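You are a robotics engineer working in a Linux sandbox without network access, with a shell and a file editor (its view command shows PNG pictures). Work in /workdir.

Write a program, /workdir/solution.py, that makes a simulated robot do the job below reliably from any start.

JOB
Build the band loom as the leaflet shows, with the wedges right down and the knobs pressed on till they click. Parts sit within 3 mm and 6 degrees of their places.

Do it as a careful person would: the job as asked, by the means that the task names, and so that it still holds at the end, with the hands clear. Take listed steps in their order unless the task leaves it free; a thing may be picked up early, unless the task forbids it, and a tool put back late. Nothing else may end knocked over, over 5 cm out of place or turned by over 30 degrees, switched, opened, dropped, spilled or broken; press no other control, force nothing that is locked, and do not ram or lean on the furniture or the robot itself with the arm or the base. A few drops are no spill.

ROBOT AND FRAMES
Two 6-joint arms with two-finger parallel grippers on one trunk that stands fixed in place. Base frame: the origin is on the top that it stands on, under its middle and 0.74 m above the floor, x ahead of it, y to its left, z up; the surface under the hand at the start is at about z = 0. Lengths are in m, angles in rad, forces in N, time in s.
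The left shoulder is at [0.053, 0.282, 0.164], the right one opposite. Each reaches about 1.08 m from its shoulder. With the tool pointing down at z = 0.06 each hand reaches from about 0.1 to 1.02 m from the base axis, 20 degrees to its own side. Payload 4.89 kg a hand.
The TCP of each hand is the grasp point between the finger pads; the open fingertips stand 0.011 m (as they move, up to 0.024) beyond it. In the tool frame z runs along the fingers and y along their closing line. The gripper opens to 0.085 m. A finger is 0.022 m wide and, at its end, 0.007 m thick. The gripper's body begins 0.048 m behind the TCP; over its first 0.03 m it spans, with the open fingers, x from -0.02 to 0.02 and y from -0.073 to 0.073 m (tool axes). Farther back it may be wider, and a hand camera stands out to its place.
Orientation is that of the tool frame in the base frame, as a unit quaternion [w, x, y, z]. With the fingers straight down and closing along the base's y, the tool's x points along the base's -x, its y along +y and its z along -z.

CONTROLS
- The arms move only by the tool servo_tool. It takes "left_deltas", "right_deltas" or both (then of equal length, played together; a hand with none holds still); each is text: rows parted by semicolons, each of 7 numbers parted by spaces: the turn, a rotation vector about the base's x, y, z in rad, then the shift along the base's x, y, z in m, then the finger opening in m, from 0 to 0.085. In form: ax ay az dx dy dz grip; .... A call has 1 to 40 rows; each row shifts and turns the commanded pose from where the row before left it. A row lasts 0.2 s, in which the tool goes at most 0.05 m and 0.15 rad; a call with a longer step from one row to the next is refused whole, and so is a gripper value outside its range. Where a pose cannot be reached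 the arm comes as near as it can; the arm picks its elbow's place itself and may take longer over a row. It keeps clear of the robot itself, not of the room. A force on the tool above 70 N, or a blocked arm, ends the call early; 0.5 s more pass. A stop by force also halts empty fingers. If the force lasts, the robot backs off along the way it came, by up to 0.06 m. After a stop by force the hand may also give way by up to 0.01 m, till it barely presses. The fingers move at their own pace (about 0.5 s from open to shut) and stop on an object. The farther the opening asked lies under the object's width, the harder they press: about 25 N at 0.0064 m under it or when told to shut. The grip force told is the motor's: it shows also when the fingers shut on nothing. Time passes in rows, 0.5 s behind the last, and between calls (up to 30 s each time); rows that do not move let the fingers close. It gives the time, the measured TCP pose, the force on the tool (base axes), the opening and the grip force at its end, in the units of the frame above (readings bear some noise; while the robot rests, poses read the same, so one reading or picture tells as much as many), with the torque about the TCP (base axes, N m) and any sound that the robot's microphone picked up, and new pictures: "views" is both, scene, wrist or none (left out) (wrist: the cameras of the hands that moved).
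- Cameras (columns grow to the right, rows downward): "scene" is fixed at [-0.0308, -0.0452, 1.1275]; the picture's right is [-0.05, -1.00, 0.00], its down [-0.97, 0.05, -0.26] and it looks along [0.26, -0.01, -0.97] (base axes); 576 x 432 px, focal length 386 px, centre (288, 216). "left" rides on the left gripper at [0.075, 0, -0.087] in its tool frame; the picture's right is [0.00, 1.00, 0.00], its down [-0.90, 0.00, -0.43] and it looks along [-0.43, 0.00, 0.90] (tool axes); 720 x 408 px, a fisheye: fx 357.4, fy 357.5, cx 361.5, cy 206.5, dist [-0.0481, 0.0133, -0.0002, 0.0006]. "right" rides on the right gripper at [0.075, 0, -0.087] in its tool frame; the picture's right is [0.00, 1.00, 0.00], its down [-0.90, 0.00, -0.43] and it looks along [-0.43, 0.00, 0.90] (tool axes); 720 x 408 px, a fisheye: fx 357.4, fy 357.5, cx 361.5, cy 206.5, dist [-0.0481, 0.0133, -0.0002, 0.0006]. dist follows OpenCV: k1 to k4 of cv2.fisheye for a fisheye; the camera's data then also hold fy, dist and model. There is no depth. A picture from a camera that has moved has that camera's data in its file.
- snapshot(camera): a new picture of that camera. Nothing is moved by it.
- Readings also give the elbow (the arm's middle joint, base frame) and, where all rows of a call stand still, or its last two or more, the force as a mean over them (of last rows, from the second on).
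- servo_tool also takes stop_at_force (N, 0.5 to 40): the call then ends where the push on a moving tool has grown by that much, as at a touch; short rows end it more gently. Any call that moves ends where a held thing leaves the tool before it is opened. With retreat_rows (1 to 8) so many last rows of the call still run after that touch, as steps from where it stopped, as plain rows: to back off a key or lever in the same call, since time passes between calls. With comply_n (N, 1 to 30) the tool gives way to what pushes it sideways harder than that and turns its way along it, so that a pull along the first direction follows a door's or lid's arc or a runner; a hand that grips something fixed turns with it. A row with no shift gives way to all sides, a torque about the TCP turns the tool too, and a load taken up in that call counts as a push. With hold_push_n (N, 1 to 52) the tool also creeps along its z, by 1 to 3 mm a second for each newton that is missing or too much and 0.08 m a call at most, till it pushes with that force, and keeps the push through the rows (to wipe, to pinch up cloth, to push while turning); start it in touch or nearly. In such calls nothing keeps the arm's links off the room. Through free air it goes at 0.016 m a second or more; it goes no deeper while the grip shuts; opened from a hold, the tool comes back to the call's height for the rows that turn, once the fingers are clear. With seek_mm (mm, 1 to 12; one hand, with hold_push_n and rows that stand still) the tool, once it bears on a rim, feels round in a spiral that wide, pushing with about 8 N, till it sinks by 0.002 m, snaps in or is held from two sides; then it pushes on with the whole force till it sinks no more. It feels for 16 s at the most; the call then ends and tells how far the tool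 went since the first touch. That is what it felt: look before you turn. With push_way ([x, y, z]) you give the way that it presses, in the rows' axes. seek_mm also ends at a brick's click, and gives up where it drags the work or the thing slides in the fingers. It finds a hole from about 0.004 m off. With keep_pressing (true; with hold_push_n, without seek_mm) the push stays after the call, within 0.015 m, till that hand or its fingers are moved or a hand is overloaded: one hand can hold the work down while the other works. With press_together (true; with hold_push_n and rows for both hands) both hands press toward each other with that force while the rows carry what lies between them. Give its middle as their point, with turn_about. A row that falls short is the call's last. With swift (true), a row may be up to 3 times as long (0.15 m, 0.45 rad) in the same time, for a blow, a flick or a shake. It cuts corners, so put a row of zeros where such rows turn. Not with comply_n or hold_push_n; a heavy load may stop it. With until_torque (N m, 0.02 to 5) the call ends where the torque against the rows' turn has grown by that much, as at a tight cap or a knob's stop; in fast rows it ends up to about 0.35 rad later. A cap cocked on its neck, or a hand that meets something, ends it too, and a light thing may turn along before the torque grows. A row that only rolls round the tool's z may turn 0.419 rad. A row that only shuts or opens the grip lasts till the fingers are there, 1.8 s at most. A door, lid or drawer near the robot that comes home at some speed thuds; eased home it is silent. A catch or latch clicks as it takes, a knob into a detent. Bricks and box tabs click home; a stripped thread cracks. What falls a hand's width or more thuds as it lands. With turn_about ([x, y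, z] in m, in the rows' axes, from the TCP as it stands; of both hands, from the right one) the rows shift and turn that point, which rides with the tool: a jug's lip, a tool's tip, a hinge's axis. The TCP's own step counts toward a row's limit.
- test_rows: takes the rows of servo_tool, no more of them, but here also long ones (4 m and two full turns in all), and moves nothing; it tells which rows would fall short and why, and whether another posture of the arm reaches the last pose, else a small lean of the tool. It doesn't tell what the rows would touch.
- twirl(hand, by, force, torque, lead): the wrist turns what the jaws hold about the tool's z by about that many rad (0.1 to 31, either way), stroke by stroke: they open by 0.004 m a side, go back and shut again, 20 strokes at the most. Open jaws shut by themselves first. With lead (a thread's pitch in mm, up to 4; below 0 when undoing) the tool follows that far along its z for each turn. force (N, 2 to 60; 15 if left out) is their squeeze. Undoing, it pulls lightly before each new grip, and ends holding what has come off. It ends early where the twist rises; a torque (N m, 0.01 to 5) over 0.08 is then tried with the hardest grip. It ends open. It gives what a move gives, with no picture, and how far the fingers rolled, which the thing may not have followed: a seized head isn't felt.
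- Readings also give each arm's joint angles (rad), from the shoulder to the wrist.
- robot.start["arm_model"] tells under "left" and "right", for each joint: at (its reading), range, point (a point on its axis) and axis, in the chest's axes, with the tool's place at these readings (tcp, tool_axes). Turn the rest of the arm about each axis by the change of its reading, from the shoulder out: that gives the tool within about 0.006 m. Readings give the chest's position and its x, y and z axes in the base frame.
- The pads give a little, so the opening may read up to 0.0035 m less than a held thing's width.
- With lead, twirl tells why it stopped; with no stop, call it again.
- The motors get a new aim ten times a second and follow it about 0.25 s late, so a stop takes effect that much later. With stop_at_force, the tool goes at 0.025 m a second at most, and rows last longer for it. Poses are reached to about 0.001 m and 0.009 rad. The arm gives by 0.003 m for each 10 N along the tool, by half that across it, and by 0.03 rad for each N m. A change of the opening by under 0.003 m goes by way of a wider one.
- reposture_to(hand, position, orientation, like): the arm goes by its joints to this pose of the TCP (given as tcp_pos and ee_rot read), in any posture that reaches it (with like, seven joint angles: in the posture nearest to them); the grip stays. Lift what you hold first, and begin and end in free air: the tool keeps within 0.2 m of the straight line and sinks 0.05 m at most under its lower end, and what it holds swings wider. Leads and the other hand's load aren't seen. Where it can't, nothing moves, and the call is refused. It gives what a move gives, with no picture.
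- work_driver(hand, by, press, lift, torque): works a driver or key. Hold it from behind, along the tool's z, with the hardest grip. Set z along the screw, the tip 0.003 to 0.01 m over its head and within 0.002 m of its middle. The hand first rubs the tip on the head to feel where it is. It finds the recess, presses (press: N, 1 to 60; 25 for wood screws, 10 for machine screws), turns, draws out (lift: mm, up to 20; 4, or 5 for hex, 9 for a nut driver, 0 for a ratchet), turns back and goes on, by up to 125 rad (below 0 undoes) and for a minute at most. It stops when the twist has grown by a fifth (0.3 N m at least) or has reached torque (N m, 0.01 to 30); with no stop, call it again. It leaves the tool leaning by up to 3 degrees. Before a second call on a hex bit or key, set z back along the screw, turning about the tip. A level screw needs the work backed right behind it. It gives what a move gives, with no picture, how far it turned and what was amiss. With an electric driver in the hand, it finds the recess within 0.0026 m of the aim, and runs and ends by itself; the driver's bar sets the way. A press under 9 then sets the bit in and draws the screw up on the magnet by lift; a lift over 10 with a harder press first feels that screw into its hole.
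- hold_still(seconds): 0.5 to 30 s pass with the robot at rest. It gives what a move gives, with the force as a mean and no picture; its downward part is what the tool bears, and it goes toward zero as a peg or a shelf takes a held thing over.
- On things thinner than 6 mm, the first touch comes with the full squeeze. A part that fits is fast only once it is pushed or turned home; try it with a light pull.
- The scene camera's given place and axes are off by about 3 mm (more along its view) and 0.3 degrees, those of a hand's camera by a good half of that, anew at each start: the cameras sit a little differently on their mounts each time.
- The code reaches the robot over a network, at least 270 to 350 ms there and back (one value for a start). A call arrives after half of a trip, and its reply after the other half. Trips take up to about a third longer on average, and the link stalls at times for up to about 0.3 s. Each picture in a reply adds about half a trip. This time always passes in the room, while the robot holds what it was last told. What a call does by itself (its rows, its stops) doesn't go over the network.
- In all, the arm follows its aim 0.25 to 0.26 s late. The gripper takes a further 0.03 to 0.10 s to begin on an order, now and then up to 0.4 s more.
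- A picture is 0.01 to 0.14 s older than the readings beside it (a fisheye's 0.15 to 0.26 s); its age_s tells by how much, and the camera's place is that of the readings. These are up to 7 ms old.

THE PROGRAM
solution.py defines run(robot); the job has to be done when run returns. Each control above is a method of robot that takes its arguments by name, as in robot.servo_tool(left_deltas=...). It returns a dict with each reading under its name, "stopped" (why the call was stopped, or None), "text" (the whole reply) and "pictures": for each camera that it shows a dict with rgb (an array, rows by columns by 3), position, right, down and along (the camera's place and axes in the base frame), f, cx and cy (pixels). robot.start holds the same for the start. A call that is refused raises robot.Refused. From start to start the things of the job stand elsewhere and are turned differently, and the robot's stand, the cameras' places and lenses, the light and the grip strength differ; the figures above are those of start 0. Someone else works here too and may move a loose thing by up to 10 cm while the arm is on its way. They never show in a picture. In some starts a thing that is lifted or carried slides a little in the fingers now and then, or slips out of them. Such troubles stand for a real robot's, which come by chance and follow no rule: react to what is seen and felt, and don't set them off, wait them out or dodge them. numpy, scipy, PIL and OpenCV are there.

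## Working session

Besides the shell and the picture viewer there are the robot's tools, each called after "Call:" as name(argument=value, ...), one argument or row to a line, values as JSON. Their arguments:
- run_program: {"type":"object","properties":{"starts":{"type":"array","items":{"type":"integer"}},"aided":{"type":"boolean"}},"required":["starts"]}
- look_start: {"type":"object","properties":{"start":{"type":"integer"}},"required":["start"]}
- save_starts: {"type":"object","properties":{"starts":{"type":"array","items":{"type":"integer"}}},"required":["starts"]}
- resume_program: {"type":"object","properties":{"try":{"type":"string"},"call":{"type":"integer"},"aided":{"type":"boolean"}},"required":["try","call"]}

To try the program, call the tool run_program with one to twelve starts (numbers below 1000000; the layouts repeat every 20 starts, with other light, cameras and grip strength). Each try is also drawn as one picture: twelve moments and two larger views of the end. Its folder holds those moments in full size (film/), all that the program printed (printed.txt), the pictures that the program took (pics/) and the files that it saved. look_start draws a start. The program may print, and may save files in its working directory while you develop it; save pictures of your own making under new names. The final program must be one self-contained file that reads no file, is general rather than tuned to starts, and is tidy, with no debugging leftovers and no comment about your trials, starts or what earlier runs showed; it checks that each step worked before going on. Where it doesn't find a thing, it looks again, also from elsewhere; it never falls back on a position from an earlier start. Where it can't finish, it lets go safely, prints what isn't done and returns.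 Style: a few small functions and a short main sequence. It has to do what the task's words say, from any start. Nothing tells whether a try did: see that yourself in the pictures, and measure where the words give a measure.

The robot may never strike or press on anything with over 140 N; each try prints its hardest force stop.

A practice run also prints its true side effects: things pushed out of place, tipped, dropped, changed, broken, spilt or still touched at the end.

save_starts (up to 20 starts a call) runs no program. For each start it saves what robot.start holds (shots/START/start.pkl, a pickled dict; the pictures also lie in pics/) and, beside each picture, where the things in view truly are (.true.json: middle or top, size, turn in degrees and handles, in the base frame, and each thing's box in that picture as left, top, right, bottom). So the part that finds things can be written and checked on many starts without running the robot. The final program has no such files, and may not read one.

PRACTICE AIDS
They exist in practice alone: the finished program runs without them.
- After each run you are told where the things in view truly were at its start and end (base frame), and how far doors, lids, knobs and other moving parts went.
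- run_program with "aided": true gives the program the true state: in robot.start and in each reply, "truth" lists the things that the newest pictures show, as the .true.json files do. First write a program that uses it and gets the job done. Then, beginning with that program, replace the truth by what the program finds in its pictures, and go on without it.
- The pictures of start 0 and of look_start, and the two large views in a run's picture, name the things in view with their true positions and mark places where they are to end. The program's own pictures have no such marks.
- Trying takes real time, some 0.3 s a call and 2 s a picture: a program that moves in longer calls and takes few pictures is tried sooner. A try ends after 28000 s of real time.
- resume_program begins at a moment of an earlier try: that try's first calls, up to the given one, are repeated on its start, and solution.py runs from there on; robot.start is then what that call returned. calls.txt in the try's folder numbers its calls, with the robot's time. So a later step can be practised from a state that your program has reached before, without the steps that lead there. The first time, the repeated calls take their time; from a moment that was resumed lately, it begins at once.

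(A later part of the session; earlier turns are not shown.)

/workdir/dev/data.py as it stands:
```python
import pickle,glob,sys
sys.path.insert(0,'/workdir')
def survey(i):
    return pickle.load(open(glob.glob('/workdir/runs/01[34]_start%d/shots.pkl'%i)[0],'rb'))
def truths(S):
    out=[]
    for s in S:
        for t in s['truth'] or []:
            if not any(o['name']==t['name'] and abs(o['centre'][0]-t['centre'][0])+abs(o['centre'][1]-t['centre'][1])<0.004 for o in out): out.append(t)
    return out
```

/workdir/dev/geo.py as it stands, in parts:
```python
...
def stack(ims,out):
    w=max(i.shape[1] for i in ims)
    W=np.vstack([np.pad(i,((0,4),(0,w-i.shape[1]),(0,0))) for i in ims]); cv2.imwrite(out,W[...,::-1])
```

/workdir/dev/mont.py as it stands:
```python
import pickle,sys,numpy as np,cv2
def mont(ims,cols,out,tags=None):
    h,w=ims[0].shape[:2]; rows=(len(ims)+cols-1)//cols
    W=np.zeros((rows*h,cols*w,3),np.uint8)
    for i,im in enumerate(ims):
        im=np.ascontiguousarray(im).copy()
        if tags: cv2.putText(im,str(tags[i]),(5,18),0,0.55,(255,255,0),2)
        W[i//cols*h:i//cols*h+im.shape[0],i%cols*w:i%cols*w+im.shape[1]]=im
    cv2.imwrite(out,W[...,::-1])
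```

View /workdir/b.png

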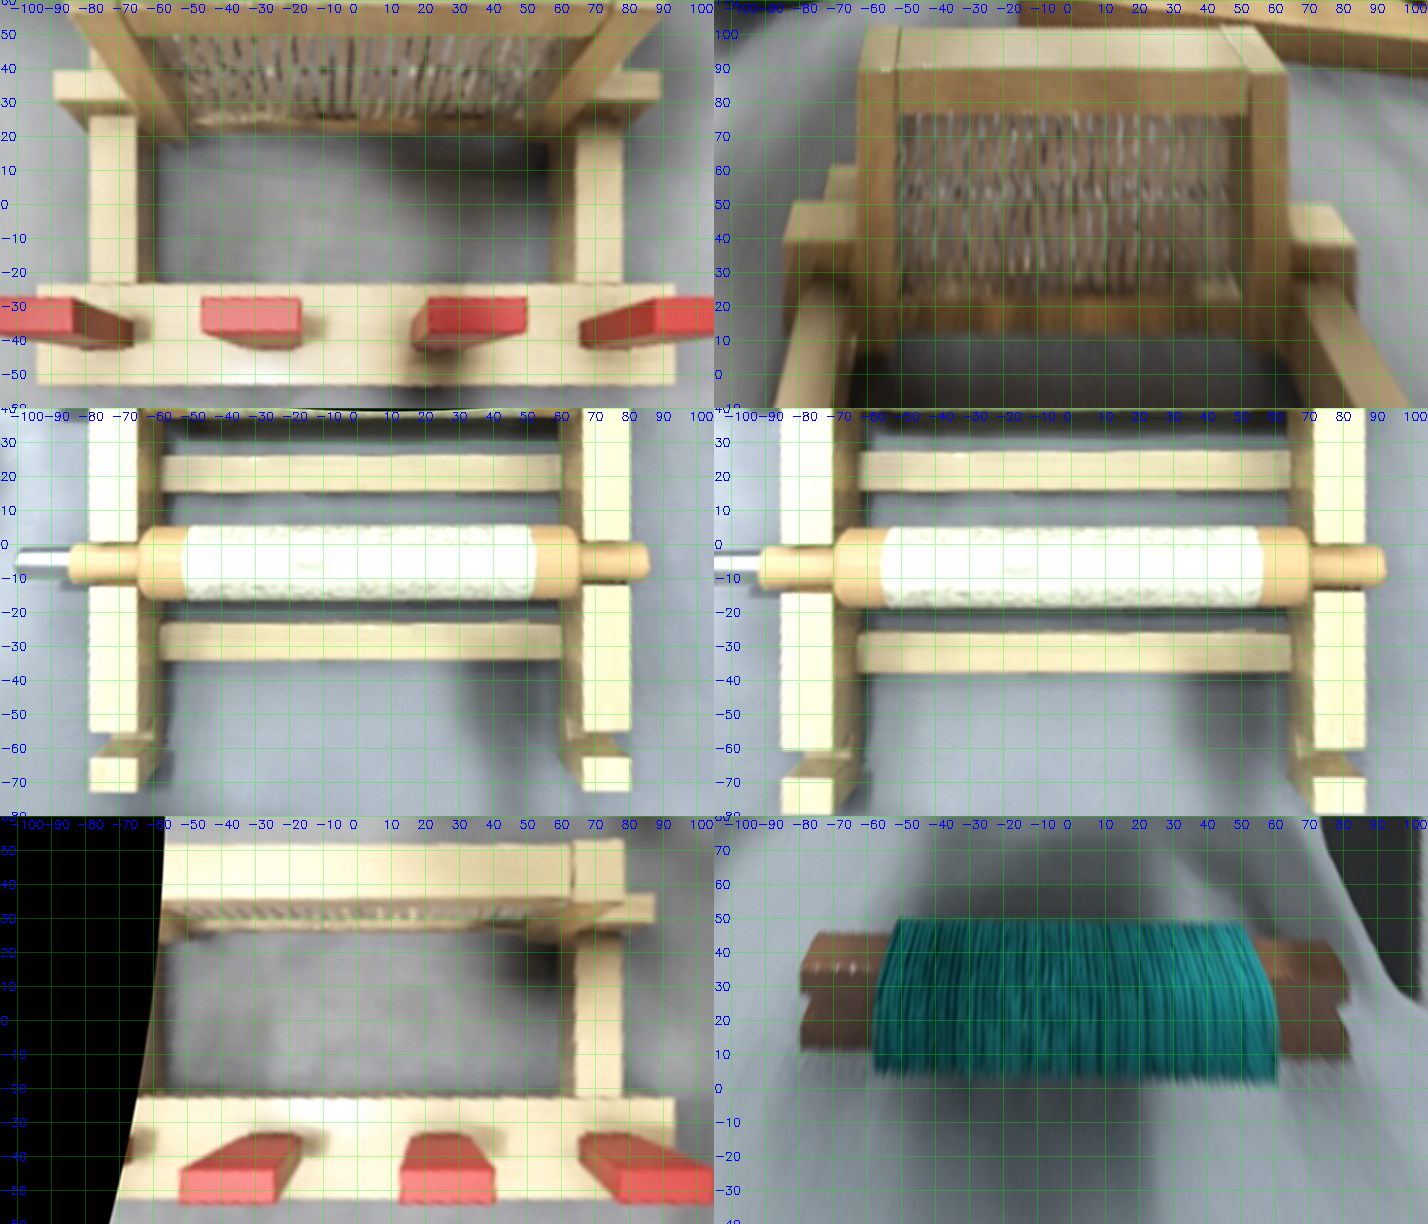

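```bash
mkdir -p /workdir/src; cd /workdir; cat > src/a_geometry.py <<'E'
"""Builds the band loom of the leaflet: sides, wedges, beams, knobs, heddle, shuttle.

The hand cameras find every part by fitting a model of it to their pictures. Each part is then
picked, carried low, looked at again in the hand, set in with a force stop and checked.
Lengths are in m (models in mm), angles in rad unless said otherwise; poses are 4 x 4 matrices.
"""
import itertools
from collections import namedtuple

import cv2
import numpy as np
from scipy.spatial.transform import Rotation

MM = 0.001
DEG = np.pi / 180
RANDOM = np.random.default_rng(0)
inv = np.linalg.inv
norm = np.linalg.norm


class Trouble(Exception):
    """A step didn't work."""


# ---------------------------------------------------------------- geometry

def poses(numbers):
    """Poses from rows of x, y, z, yaw, pitch, roll."""
    numbers = np.asarray(numbers, float)
    rows = numbers.reshape(-1, 6)
    T = np.tile(np.eye(4), (len(rows), 1, 1))
    T[:, :3, :3] = Rotation.from_euler('ZYX', rows[:, 3:]).as_matrix()
    T[:, :3, 3] = rows[:, :3]
    return T.reshape(numbers.shape[:-1] + (4, 4))


def pose(x=0, y=0, z=0, yaw=0, pitch=0, roll=0):
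    return poses([x, y, z, yaw, pitch, roll])


def apply(T, points):
    return points @ np.swapaxes(T[..., :3, :3], -1, -2) + T[..., None, :3, 3]


def moved(T, twist):
    """T turned about its own origin by twist[:3] and shifted by twist[3:], in base axes."""
    result = T.copy()
    result[:3, :3] = Rotation.from_rotvec(twist[:3]).as_matrix() @ T[:3, :3]
    result[:3, 3] += twist[3:]
    return result


def twist_between(A, B):
    return np.r_[Rotation.from_matrix(B[:3, :3] @ A[:3, :3].T).as_rotvec(), B[:3, 3] - A[:3, 3]]


def raised(T, height):
    return pose(z=height) @ T


def heading(T):
    return np.arctan2(T[1, 0], T[0, 0])


def unit(vectors):
    return vectors / np.maximum(norm(vectors, axis=-1, keepdims=True), 1e-12)


def lattice(low, high, step):
    axes = [np.linspace(a, b, int(np.ceil((b - a) / step - 1e-6)) + 1) for a, b in zip(low, high)]
    return np.stack(np.meshgrid(*axes, indexing='ij'), -1).reshape(-1, len(axes))


def inside(points, boxes, margin=0.0):
    """For each point, whether it lies in one of the boxes (low and high corners)."""
    points = points[..., None, :]
    return ((points > boxes[:, 0] - margin) & (points < boxes[:, 1] + margin)).all(-1).any(-1)


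def crossed(points, eye, boxes):
    """For each point, whether one of the boxes stands between it and the eye."""
    rays = (eye - points)[:, None] + 1e-12
    a, b = (boxes[:, 0] - points[:, None]) / rays, (boxes[:, 1] - points[:, None]) / rays
    enter, leave = np.minimum(a, b).max(-1), np.maximum(a, b).min(-1)
    return ((enter < leave) & (leave > 0) & (enter < 1)).any(-1)


def climb(score, starts, spread, rounds=8, tries=24):
    """Improves each start by random steps that shrink; gives the results, best first."""
    best = np.array(starts, float)
    for shrink in 0.68 ** np.arange(rounds):
        steps = RANDOM.normal(size=(len(best), tries, best.shape[1])) * spread * shrink
        steps[:, 0] = 0
        trial = best[:, None] + steps
        scores = score(trial.reshape(-1, best.shape[1])).reshape(len(best), tries)
        best = trial[np.arange(len(best)), scores.argmax(1)]
    return best[np.argsort(-scores.max(1))]


E
cat > src/b_shapes.py <<'E'
# ---------------------------------------------------------------- models of the parts

WOOD, BROWN, RED, BLUE, TEAL, PALE, TABLE = range(7)


def block(x0, x1, y0, y1, z0, z1, colour=WOOD, mirror='xy'):
    """A box (mm) together with its mirror images."""
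    xs = {(x0, x1), (-x1, -x0)} if 'x' in mirror else {(x0, x1)}
    ys = {(y0, y1), (-y1, -y0)} if 'y' in mirror else {(y0, y1)}
    return [(np.array([x, y, (z0, z1)]).T * MM, colour, False) for x in sorted(xs) for y in sorted(ys)]


def rod(x0, x1, radius, colour=WOOD):
    """A cylinder (mm) along x."""
    return [(np.array([[x0, -radius, -radius], [x1, radius, radius]]) * MM, colour, True)]


def box_edges(box, solid):
    """Rows of point, direction, outward normal and radius along those edges that are true corners."""
    for along, a, b in itertools.product(range(3), (0, 1), (0, 1)):
        u, v, tangent = np.eye(3)[[(along + 1) % 3, (along + 2) % 3, along]]
        length = (box[1] - box[0]) @ tangent
        count = int(np.ceil(length / (4 * MM))) if length > 2 * MM else 0
        start = box[0] * tangent + box[a] * u + box[b] * v
        points = start + np.outer((np.arange(count) + 0.5) / max(count, 1) * length, tangent)
        around = np.array([u + v, u - v, -u + v, -u - v])
        filled = inside(points[:, None] + 0.1 * MM * around, solid)
        for point, quadrants in zip(points, filled):
            if quadrants.sum() % 2:
                yield [*point, *tangent, *unit(-(quadrants @ around)), 0]


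def rod_edges(box):
    """The same for a cylinder: its rims, and its outlines as points on the axis with a radius."""
    radius = box[1, 1]
    for x in np.arange(box[0, 0] + 2 * MM, box[1, 0], 4 * MM):
        yield from ([x, 0, 0, 1, 0, 0, 0, 0, 0, side * radius] for side in (-1, 1))
    for end, turn in itertools.product((0, 1), np.arange(0, 2 * np.pi, 2 * MM / radius)):
        c, s = np.cos(turn), np.sin(turn)
        yield [box[end, 0], radius * c, radius * s, 0, -s, c, 2 * end - 1, c, s, 0]


class Shape:
    """A part's model: edges to fit, boxes that hide things, and points in and around it."""

    def __init__(self, *pieces, taper=None):
        pieces = sum(pieces, [])
        self.boxes = np.array([box for box, _, _ in pieces])
        self.hiding = np.array([box * [1, 0.75, 0.75] if round_ else box for box, _, round_ in pieces])
        edges = [rod_edges(box) if round_ else box_edges(box, self.boxes) for box, _, round_ in pieces]
        self.edges = np.unique(np.round([row for rows in edges for row in rows], 6), axis=0)
        if taper:
            self.edges[:, 0] *= np.interp(self.edges[:, 2] / MM, *taper)
        self.low, self.high = self.boxes[:, 0].min(0), self.boxes[:, 1].max(0)
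        self.middle = (self.low + self.high) / 2
        self.hull = np.vstack([lattice(*box, 8 * MM) for box in self.boxes])
        self.core = {}
        for box, (_, colour, _) in zip(self.hiding, pieces):
            inset = np.minimum((box[1] - box[0]) / 2, 2 * MM)
            points = lattice(box[0] + inset, box[1] - inset, 4 * MM)
            self.core[colour] = np.vstack([self.core.get(colour, np.empty((0, 3))), points])
        self.core = {colour: RANDOM.permutation(points)[:90] for colour, points in self.core.items()}
        around = RANDOM.uniform(self.low - 12 * MM, self.high + 12 * MM, (4000, 3))
        self.halo = around[inside(around, self.boxes, 12 * MM) & ~inside(around, self.boxes, 5 * MM)][:160]


BASE = Shape(block(-65, 65, -70, 70, 18, 32, BROWN), block(-50, 50, -50, 50, 0, 18, BROWN),
             block(65, 78, 19, 49, 18, 32, BROWN), block(89, 98, 19, 49, 18, 32, BROWN),
             block(78, 89, 19, 27, 18, 32, BROWN), block(78, 89, 41, 49, 18, 32, BROWN),
             block(98, 101, 22, 46, 21, 29, BROWN), block(-55, 55, -66, -48, 32, 32.4, RED, 'x'))
SIDE = Shape(block(-112, 112, -16, 16, 0, 8), block(-112, 112, -7, 7, 8, 17),
             block(-18, 18, -7, 7, 17, 33.5), block(50, 112, -7, 7, 17, 33.5),
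             block(-112, 112, -7, 7, 33.5, 40), block(4.5, 58.5, -7, 7, 40, 66),
             block(58.5, 65.5, -7, 7, 40, 48), block(65.5, 85.25, -7, 7, 40, 66),
             block(85.25, 98.75, -7, 7, 40, 46), block(98.75, 112, -7, 7, 40, 66))
WEDGE = Shape(block(-6, 6, -4, 4, 0, 22, RED), block(-9, 9, -4, 4, 22, 78, RED),
              taper=([21.9, 22, 78], [1, 0.97, 1.22]))
BEAM = Shape(rod(-53, 53, 11, PALE), rod(-64, -53, 11), rod(53, 64, 11), rod(-85.5, -64, 6),
             rod(64, 85.5, 6), rod(85.5, 101.5, 5, TABLE))
KNOB = Shape(rod(-8, 8, 19.2, BLUE), rod(-8, 8, 6, BLUE))
HEDDLE = Shape(block(51.5, 63.5, -7, 7, 0, 84), block(-51.5, 51.5, -6, 6, 70, 84),
               block(-51.5, 51.5, -6, 6, 0, 14), block(63.5, 86, -3.5, 3.5, 7, 33))
SHUTTLE = Shape(block(-60, 60, -5.5, 5.5, 0, 27, TEAL), block(60, 85, -2.5, 2.5, 2.5, 24.5, BROWN))
RACK = Shape(block(-95, 95, -52.5, -22.5, 0, 28, WOOD, 'x'), block(65.5, 79.5, -22.5, 52.5, 0, 26, WOOD, 'x'))
CRADLE = Shape(block(65.5, 79.5, -70, 70, 0, 25), block(-65.5, 65.5, 21.5, 33.5, 0, 10))


def finger_tip(opening):
    """How far the fingertips stand beyond the TCP."""
    return np.interp(opening, [0.02, 0.04, 0.06, 0.085], [0.0242, 0.0225, 0.0189, 0.0111])


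def hand_boxes(opening):
    """The gripper in the tool frame: fingers, links and body."""
    half, tip = opening / 2 / MM, finger_tip(opening) / MM
    pieces = (block(-11, 11, half, half + 7, tip - 38, tip) + block(-11, 11, half, half + 13, tip - 40, tip - 7)
              + block(-15, 15, half, half + 32, tip - 60, tip - 42) + block(-20, 20, -70, 70, -88, tip - 62))
    return np.array([box for box, _, _ in pieces])


E
cat > src/c_view.py <<'E'
# ---------------------------------------------------------------- pictures

def sample(image, pixels):
    """The image at any array of (column, row) places; zero outside it."""
    flat = pixels.reshape(-1, 2).astype(np.float32)
    padded = np.pad(flat, ((0, -len(flat) % 1000 + 1000), (0, 0))).reshape(-1, 1000, 2)
    values = cv2.remap(image, padded, None, cv2.INTER_LINEAR)
    return values.reshape(padded.size // 2, -1)[:len(flat)].reshape(pixels.shape[:-1] + image.shape[2:])


def camera_pose(picture):
    T = np.eye(4)
    T[:3] = np.column_stack([picture[key] for key in ('right', 'down', 'along', 'position')])
    return T


class View:
    """A hand camera's picture, with where the camera and the fingers were."""

    def __init__(self, picture, tool, opening, correction):
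        self.picture, self.tool, self.fingers = picture, tool, hand_boxes(opening)
        self.camera = camera_pose(picture) @ correction
        self.image = cv2.GaussianBlur(np.log(picture['rgb'].astype(np.float32) + 25), (0, 0), 0.6)

    def project(self, points):
        lens = self.picture
        x, y, z = np.moveaxis((points - self.camera[:3, 3]) @ self.camera[:3, :3], -1, 0)
        radius = np.hypot(x, y) + 1e-9
        angle = np.arctan2(radius, z)
        scale = angle * np.polyval([*lens['dist'][::-1], 1], angle ** 2) / radius
        return np.stack([lens['cx'] + lens['f'] * x * scale, lens['cy'] + lens['fy'] * y * scale], -1)

    def frames(self, pixels, border=3):
        """Whether the pixels lie in the picture and in the lens's circle."""
        size = np.array(self.image.shape[1::-1])
        within = ((pixels > border) & (pixels < size - 1 - border)).all(-1)
        return within & (norm(pixels - size / 2, axis=-1) < size[0] / 2 - border)

    def sees(self, points, things):
        """Whether the points are in view and hidden neither by the fingers nor by the things."""
        clear = self.frames(self.project(points))
        fingers = self.fingers + np.array([[-1.5], [1.5]]) * MM
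        for T, boxes in [(self.tool, fingers)] + [(T, shape.hiding) for shape, T in things]:
            local = apply(inv(T), np.vstack([points[clear], self.camera[:3, 3]]))
            clear[clear] = ~crossed(local[:-1], local[-1], boxes)
        return clear


E
cat > src/d_fit.py <<'E'
# ---------------------------------------------------------------- fitting a model's edges to pictures

STEP = 0.5  # pixels between the samples across an edge
Fit = namedtuple('Fit', 'pose quality count')


def visible_edges(shape, T, view, others):
    """Points on the shape's edges that the view can see, and the edges' directions."""
    points = apply(T, shape.edges[:, :3])
    tangents, outward = shape.edges[:, 3:6] @ T[:3, :3].T, shape.edges[:, 6:9] @ T[:3, :3].T
    rays = unit(points - view.camera[:3, 3])
    points += shape.edges[:, 9:] * unit(np.cross(tangents, rays))
    seen = view.sees(points + 0.3 * MM * outward, [(shape, T)] + others)
    seen &= np.abs((rays * tangents).sum(1)) < 0.95
    return points[seen], tangents[seen]


def edge_profiles(shape, T, view, others, reach):
    """For each visible edge point: the pixels that it moves across its edge for a twist of the
    shape, and the picture's contrast along that line, up to reach pixels to either side."""
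    points, tangents = visible_edges(shape, T, view, others)
    pixels = view.project(points)
    slopes = (view.project(points[:, None] + 1e-5 * np.eye(3)) - pixels[:, None]) / 1e-5
    along = unit(np.einsum('nk,nkp->np', tangents, slopes))
    across = along[:, ::-1] * [1, -1]
    gain = np.einsum('nkp,np->nk', slopes, across)
    offsets = np.arange(-reach - STEP, reach + 1.5 * STEP, STEP)
    line = pixels[:, None] + offsets[:, None] * across[:, None]
    values = sum(sample(view.image, line + k * along[:, None]) for k in (-1.5, 0, 1.5)) / 3
    contrast = norm(values[:, 2:] - values[:, :-2], axis=-1) * view.frames(line[:, 1:-1], 1)
    return np.hstack([np.cross(points - T[:3, 3], gain), gain]), contrast


def all_profiles(shape, T, views, others, reach):
    found = [edge_profiles(shape, T, view, others, reach) for view in views]
    return np.vstack([rows for rows, _ in found]), np.vstack([contrast for _, contrast in found])


def nearest_edges(contrast, width):
    """The offset (pixels) and weight of the best edge near the middle of each profile."""
    before, here, after = contrast[:, :-2], contrast[:, 1:-1], contrast[:, 2:]
    offsets = (np.arange(here.shape[1]) - (here.shape[1] - 1) / 2) * STEP
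    offsets = offsets + STEP * np.clip((after - before) / np.maximum(4 * here - 2 * before - 2 * after, 1e-6), -1, 1)
    weights = ((here >= before) & (here > after)) * here ** 2 / (here ** 2 + 0.05 ** 2)
    best = np.arange(len(here)), (weights * np.exp(-0.5 * (offsets / width) ** 2)).argmax(1)
    return offsets[best], weights[best]


def solve(rows, offsets, weights, prior, width):
    """Robust least squares: the step that moves the edge points by their offsets and stays near the prior."""
    step = np.zeros(rows.shape[1])
    for _ in range(4):
        weighted = rows.T * weights / (1 + ((offsets - rows @ step) / width) ** 2) ** 2
        step = np.linalg.solve(weighted @ rows + np.eye(len(step)), weighted @ offsets + prior)
    return step


def rough_fit(shape, T, views, others, freedom):
    """Searches the whole range of the freedom for the place where most edges match."""
    reach = 24
    rows, contrast = all_profiles(shape, T, views, others, reach)
    if len(rows) < 10:
        return np.zeros(freedom.shape[1])
    pick = RANDOM.permutation(len(rows))[:400]
    rows, contrast = rows[pick] @ freedom, contrast[pick]
    strength = contrast / (contrast + 0.08)
    strength = cv2.GaussianBlur(strength, (0, 1), 2.5) - cv2.GaussianBlur(strength, (0, 1), 12)

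    def score(steps):
        index = np.clip(np.rint((steps @ rows.T + reach) / STEP).astype(int), 0, strength.shape[1] - 1)
        return strength[np.arange(len(rows)), index].mean(1) - 0.002 * (steps ** 2).sum(1)

    starts = RANDOM.normal(size=(600, freedom.shape[1])) * np.linspace(0, 1.3, 600)[:, None]
    return climb(score, starts[np.argsort(-score(starts))[:10]], 0.4, rounds=7, tries=16)[0]


def fit(shape, T, views, others, freedom):
    """The pose near T that matches the views. The columns of freedom are the twists by which it may be off."""
    step = rough_fit(shape, T, views, others, freedom)
    for width in (2.5, 1.5, 1.0):
        rows, contrast = all_profiles(shape, moved(T, freedom @ step), views, others, 5)
        offsets, weights = nearest_edges(contrast, width)
        change = solve(rows @ freedom, offsets, weights / 4, -step, width)
        step = step + change
    matched = weights * np.exp(-0.5 * ((offsets - rows @ freedom @ change) / 0.7) ** 2)
    return Fit(moved(T, freedom @ step), matched.sum() / (len(matched) + 10), len(matched))


def freedom_of(turns, shifts, axes=np.eye(4)):
    """Twists of the given sizes (degrees, mm) about and along the axes."""
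    return np.kron(np.eye(2), axes[:3, :3]) * np.r_[np.multiply(turns, DEG), np.multiply(shifts, MM)]


E
cat > dev/build.sh <<'E'
#!/bin/bash
cd /workdir; cat src/[a-z]_*.py > loom.py
E
chmod +x dev/build.sh; dev/build.sh
cat > dev/viz.py <<'E'
import sys,pickle,glob; sys.path[:0]=['/workdir','/workdir/dev']
from loom import *
from mont import mont
from data import *
import loom
def truth_pose(t):
    n=t['name']; c=np.array(t['centre']); y=t['yaw']*DEG
    M={'loom base':(BASE,0),'loom side':(SIDE,90),'loom wedge':(WEDGE,90),'loom beam':(BEAM,90),'beam knob':(KNOB,0),'heddle':(HEDDLE,0),'stick shuttle':(SHUTTLE,0),'wedge holder':(RACK,90),'beam holder':(CRADLE,90)}
    if n not in M: return None
    s,o=M[n]; y+=o*DEG
    if s is BEAM and np.cos(y)>0: y+=np.pi
    if s is RACK and np.cos(y)<0: y+=np.pi
    T=pose(*c,y,pitch=np.pi/2 if s is KNOB else 0)@pose(*-s.middle)
    if s in (BASE,SIDE,RACK,CRADLE): T[2,3]=0
    return s,T
def view_of(s,corr=np.eye(4)): return View(s['pic'],s['T'],s.get('width',0.085),corr)
def draw(view,things,which=None,zoom=2,crop=None):
    im=cv2.resize(view.picture['rgb'],None,fx=zoom,fy=zoom,interpolation=cv2.INTER_CUBIC); allp=[]
    for k,(s,T) in enumerate(things):
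        if which is not None and k not in which: continue
        P,_=visible_edges(s,T,view,things[:k]+things[k+1:])
        px=(view.project(P)+0.5)*zoom-0.5; allp.append(px)
        for p in px: cv2.circle(im,(int(p[0]*8),int(p[1]*8)),6,(0,255,0),-1,cv2.LINE_AA,3)
    if crop and allp and len(np.vstack(allp)):
        a=np.vstack(allp); c=(a.min(0)+a.max(0))/2; w,h=crop
        x=int(np.clip(c[0]-w/2,0,im.shape[1]-w)); y=int(np.clip(c[1]-h/2,0,im.shape[0]-h)); im=im[y:y+h,x:x+w]
    elif crop: im=im[:crop[1],:crop[0]]
    return im
NAME={id(getattr(loom,n)):n for n in 'BASE SIDE WEDGE BEAM KNOB HEDDLE SHUTTLE RACK CRADLE'.split()}
E
python3 - <<'E'
import sys,time; sys.path.insert(0,'dev')
t=time.time()
from viz import *
print(time.time()-t,{NAME[id(s)]:len(s.edges) for s in (BASE,SIDE,WEDGE,BEAM,KNOB,HEDDLE,SHUTTLE,RACK,CRADLE)})
S=pickle.load(open('runs/004_start0/shots.pkl','rb')); print(S[0].keys(),[s['tag'] for s in S])
S2=pickle.load(open('runs/017_start0/shots.pkl','rb'))
things=[truth_pose(t) for t in truths(S2[:6])]; things=[t for t in things if t]
print([NAME[id(s)] for s,_ in things])
V=[view_of(s) for s in S+S2[:6]]
F=freedom_of([0,0,2],[3,3,0]); ims=[]; done=set()
for k,(s,T) in enumerate(things):
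    if id(s) in done: continue
    done.add(id(s)); oth=things[:k]+things[k+1:]
    cnt=[len(visible_edges(s,T,v,oth)[0])/norm(v.camera[:3,3]-T[:3,3])**2 for v in V]
    for j in np.argsort(cnt)[::-1][:1]:
        t=time.time(); f=fit(s,T,[V[j]],oth,F)
        print(NAME[id(s)],j,np.round(twist_between(T,f.pose)*[57,57,57,1e3,1e3,1e3],1)[2:5],round(f.quality,2),f.count,round(time.time()-t,2))
        th=list(things); th[k]=(s,f.pose); ims.append(draw(V[j],th,[k],2,(640,500)))
mont(ims,3,'a.png')
E
```

```text
1.5127475261688232 {'BASE': 1184, 'SIDE': 896, 'WEDGE': 116, 'BEAM': 410, 'KNOB': 176, 'HEDDLE': 580, 'SHUTTLE': 280, 'RACK': 478, 'CRADLE': 656}
dict_keys(['pic', 'p', 'R', 'tag', 'hand', 'truth']) ['over', 'base top', 'base front', 'side from -y', 'side top', 'wedges', 'knob top', 'knob', 'beams top', 'beams stub', 'beams side', 'shuttle top', 'shuttle side', 'wedges top', 'heddle', 'wedge end']
['BASE', 'SIDE', 'SIDE', 'WEDGE', 'WEDGE', 'WEDGE', 'WEDGE', 'HEDDLE', 'BEAM', 'BEAM', 'SHUTTLE', 'KNOB', 'KNOB', 'RACK', 'CRADLE']Traceback (most recent call last):
  File "<stdin>", line 9, in <module>
  File "/workdir/dev/viz.py", line 16, in view_of
    def view_of(s,corr=np.eye(4)): return View(s['pic'],s['T'],s.get('width',0.085),corr)
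                                                        ~^^^^^
KeyError: 'T'
```

View /workdir/a.png

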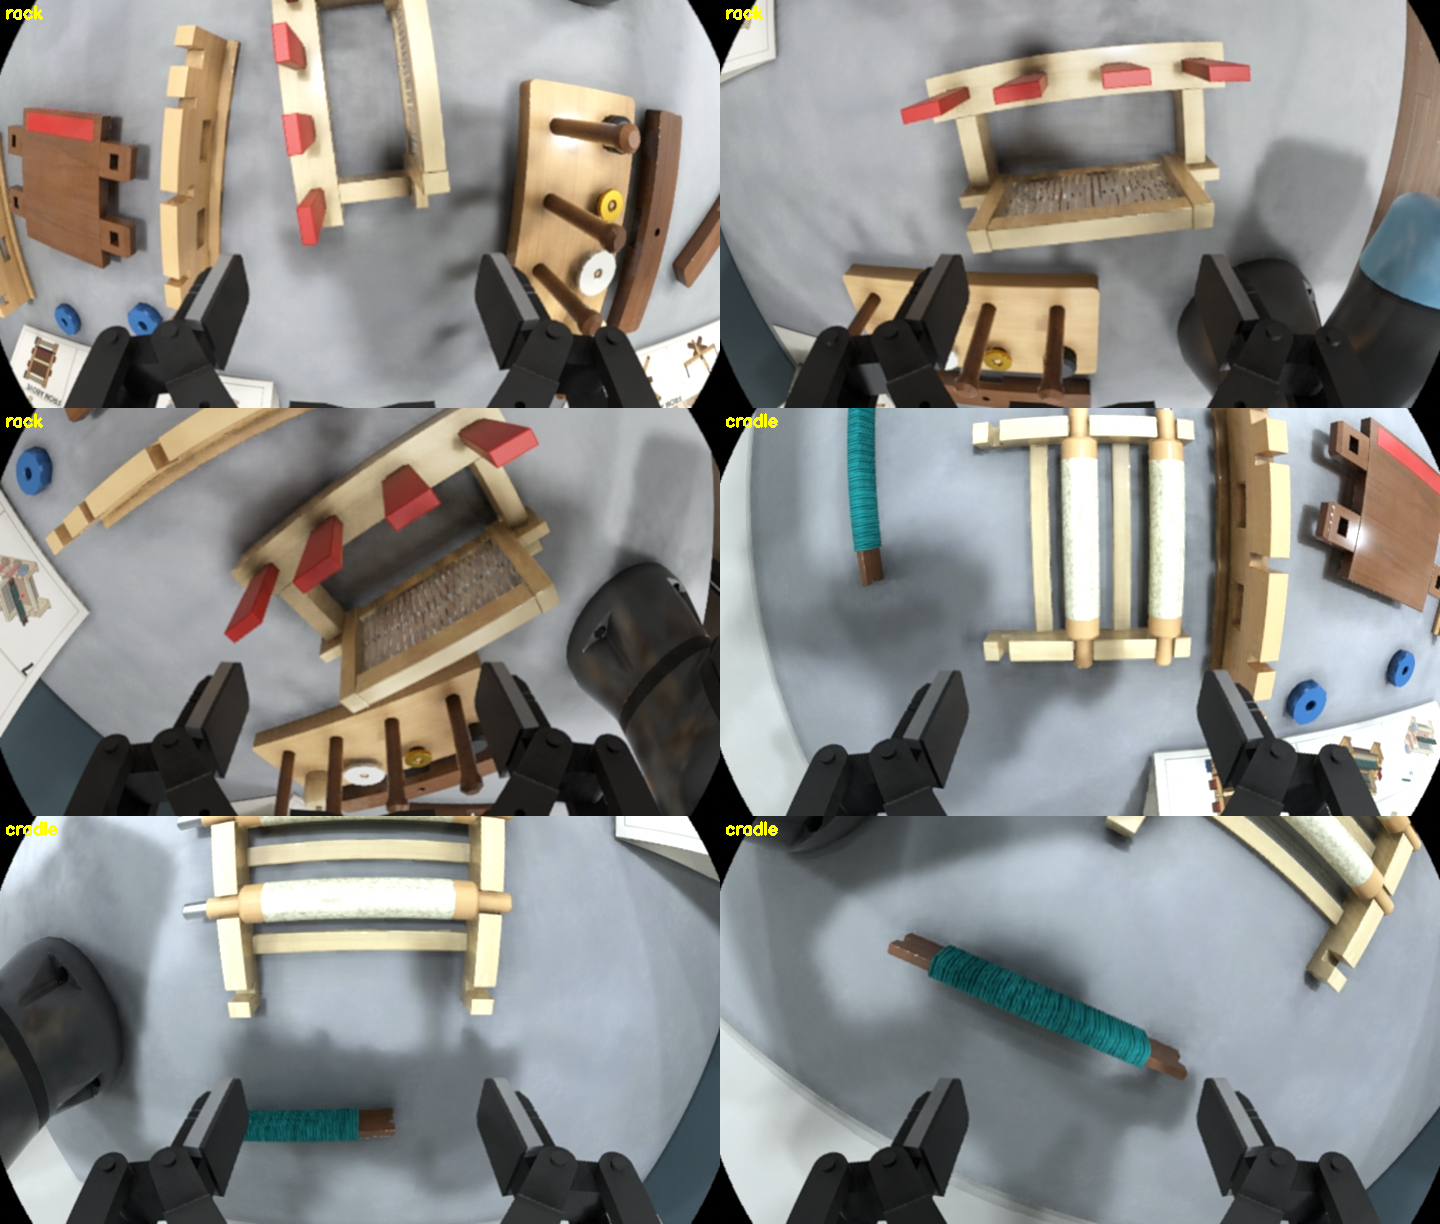

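```bash
cd /workdir; cat >> dev/viz.py <<'E'
def load(run):
    S=pickle.load(open(glob.glob('/workdir/runs/%03d_*'%run)[0]+'/shots.pkl','rb'))
    for s in S:
        if 'T' not in s:
            s['T']=np.eye(4); s['T'][:3,:3]=s['R']; s['T'][:3,3]=s['p']
    return S
E
cat > dev/t_overlay.py <<'E'
from viz import *
import time
S=load(4); S2=load(17)
things=[truth_pose(t) for t in truths(S2[:6])]; things=[t for t in things if t]
V=[view_of(s) for s in S+S2[:6]]
F=freedom_of([0,0,2],[3,3,1]); ims=[]; done=set()
for k,(s,T) in enumerate(things):
    if id(s) in done: continue
    done.add(id(s)); oth=things[:k]+things[k+1:]
    cnt=[len(visible_edges(s,T,v,oth)[0])/norm(v.camera[:3,3]-T[:3,3])**2 for v in V]
    for j in np.argsort(cnt)[::-1][:1]:
        t=time.time(); f=fit(s,T,[V[j]],oth,F)
        print(NAME[id(s)],j,np.round(twist_between(T,f.pose)*[57,57,57,1e3,1e3,1e3],1)[2:],round(f.quality,2),f.count,round(time.time()-t,2))
        th=list(things); th[k]=(s,f.pose); ims.append(draw(V[j],th,[k],2,(640,500)))
mont(ims,3,'/workdir/a.png')
E
rm a.png; python3 dev/t_overlay.py
```

```text
BASE 2 [ 0.2  2.  -1.1  0.9] 0.56 519 0.18
SIDE 3 [-0.1  0.1  0.7  1. ] 0.52 557 0.2
WEDGE 18 [-0.2  0.7 -0.4 -0.3] 0.58 49 0.04
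HEDDLE 18 [ 0.   0.4 -0.1 -1.9] 0.38 347 0.13
BEAM 9 [ 0.2 -0.1  1.  -1.1] 0.37 239 0.16
SHUTTLE 21 [ 0.5  1.2 -3.9  0.5] 0.4 166 0.12
KNOB 6 [-0.   1.9 -1.1 -0.5] 0.42 127 0.06
RACK 17 [-0.  -0.2 -0.6 -1.2] 0.8 245 0.09
CRADLE 9 [ 0.1  0.5 -1.3 -0.9] 0.5 348 0.1
```

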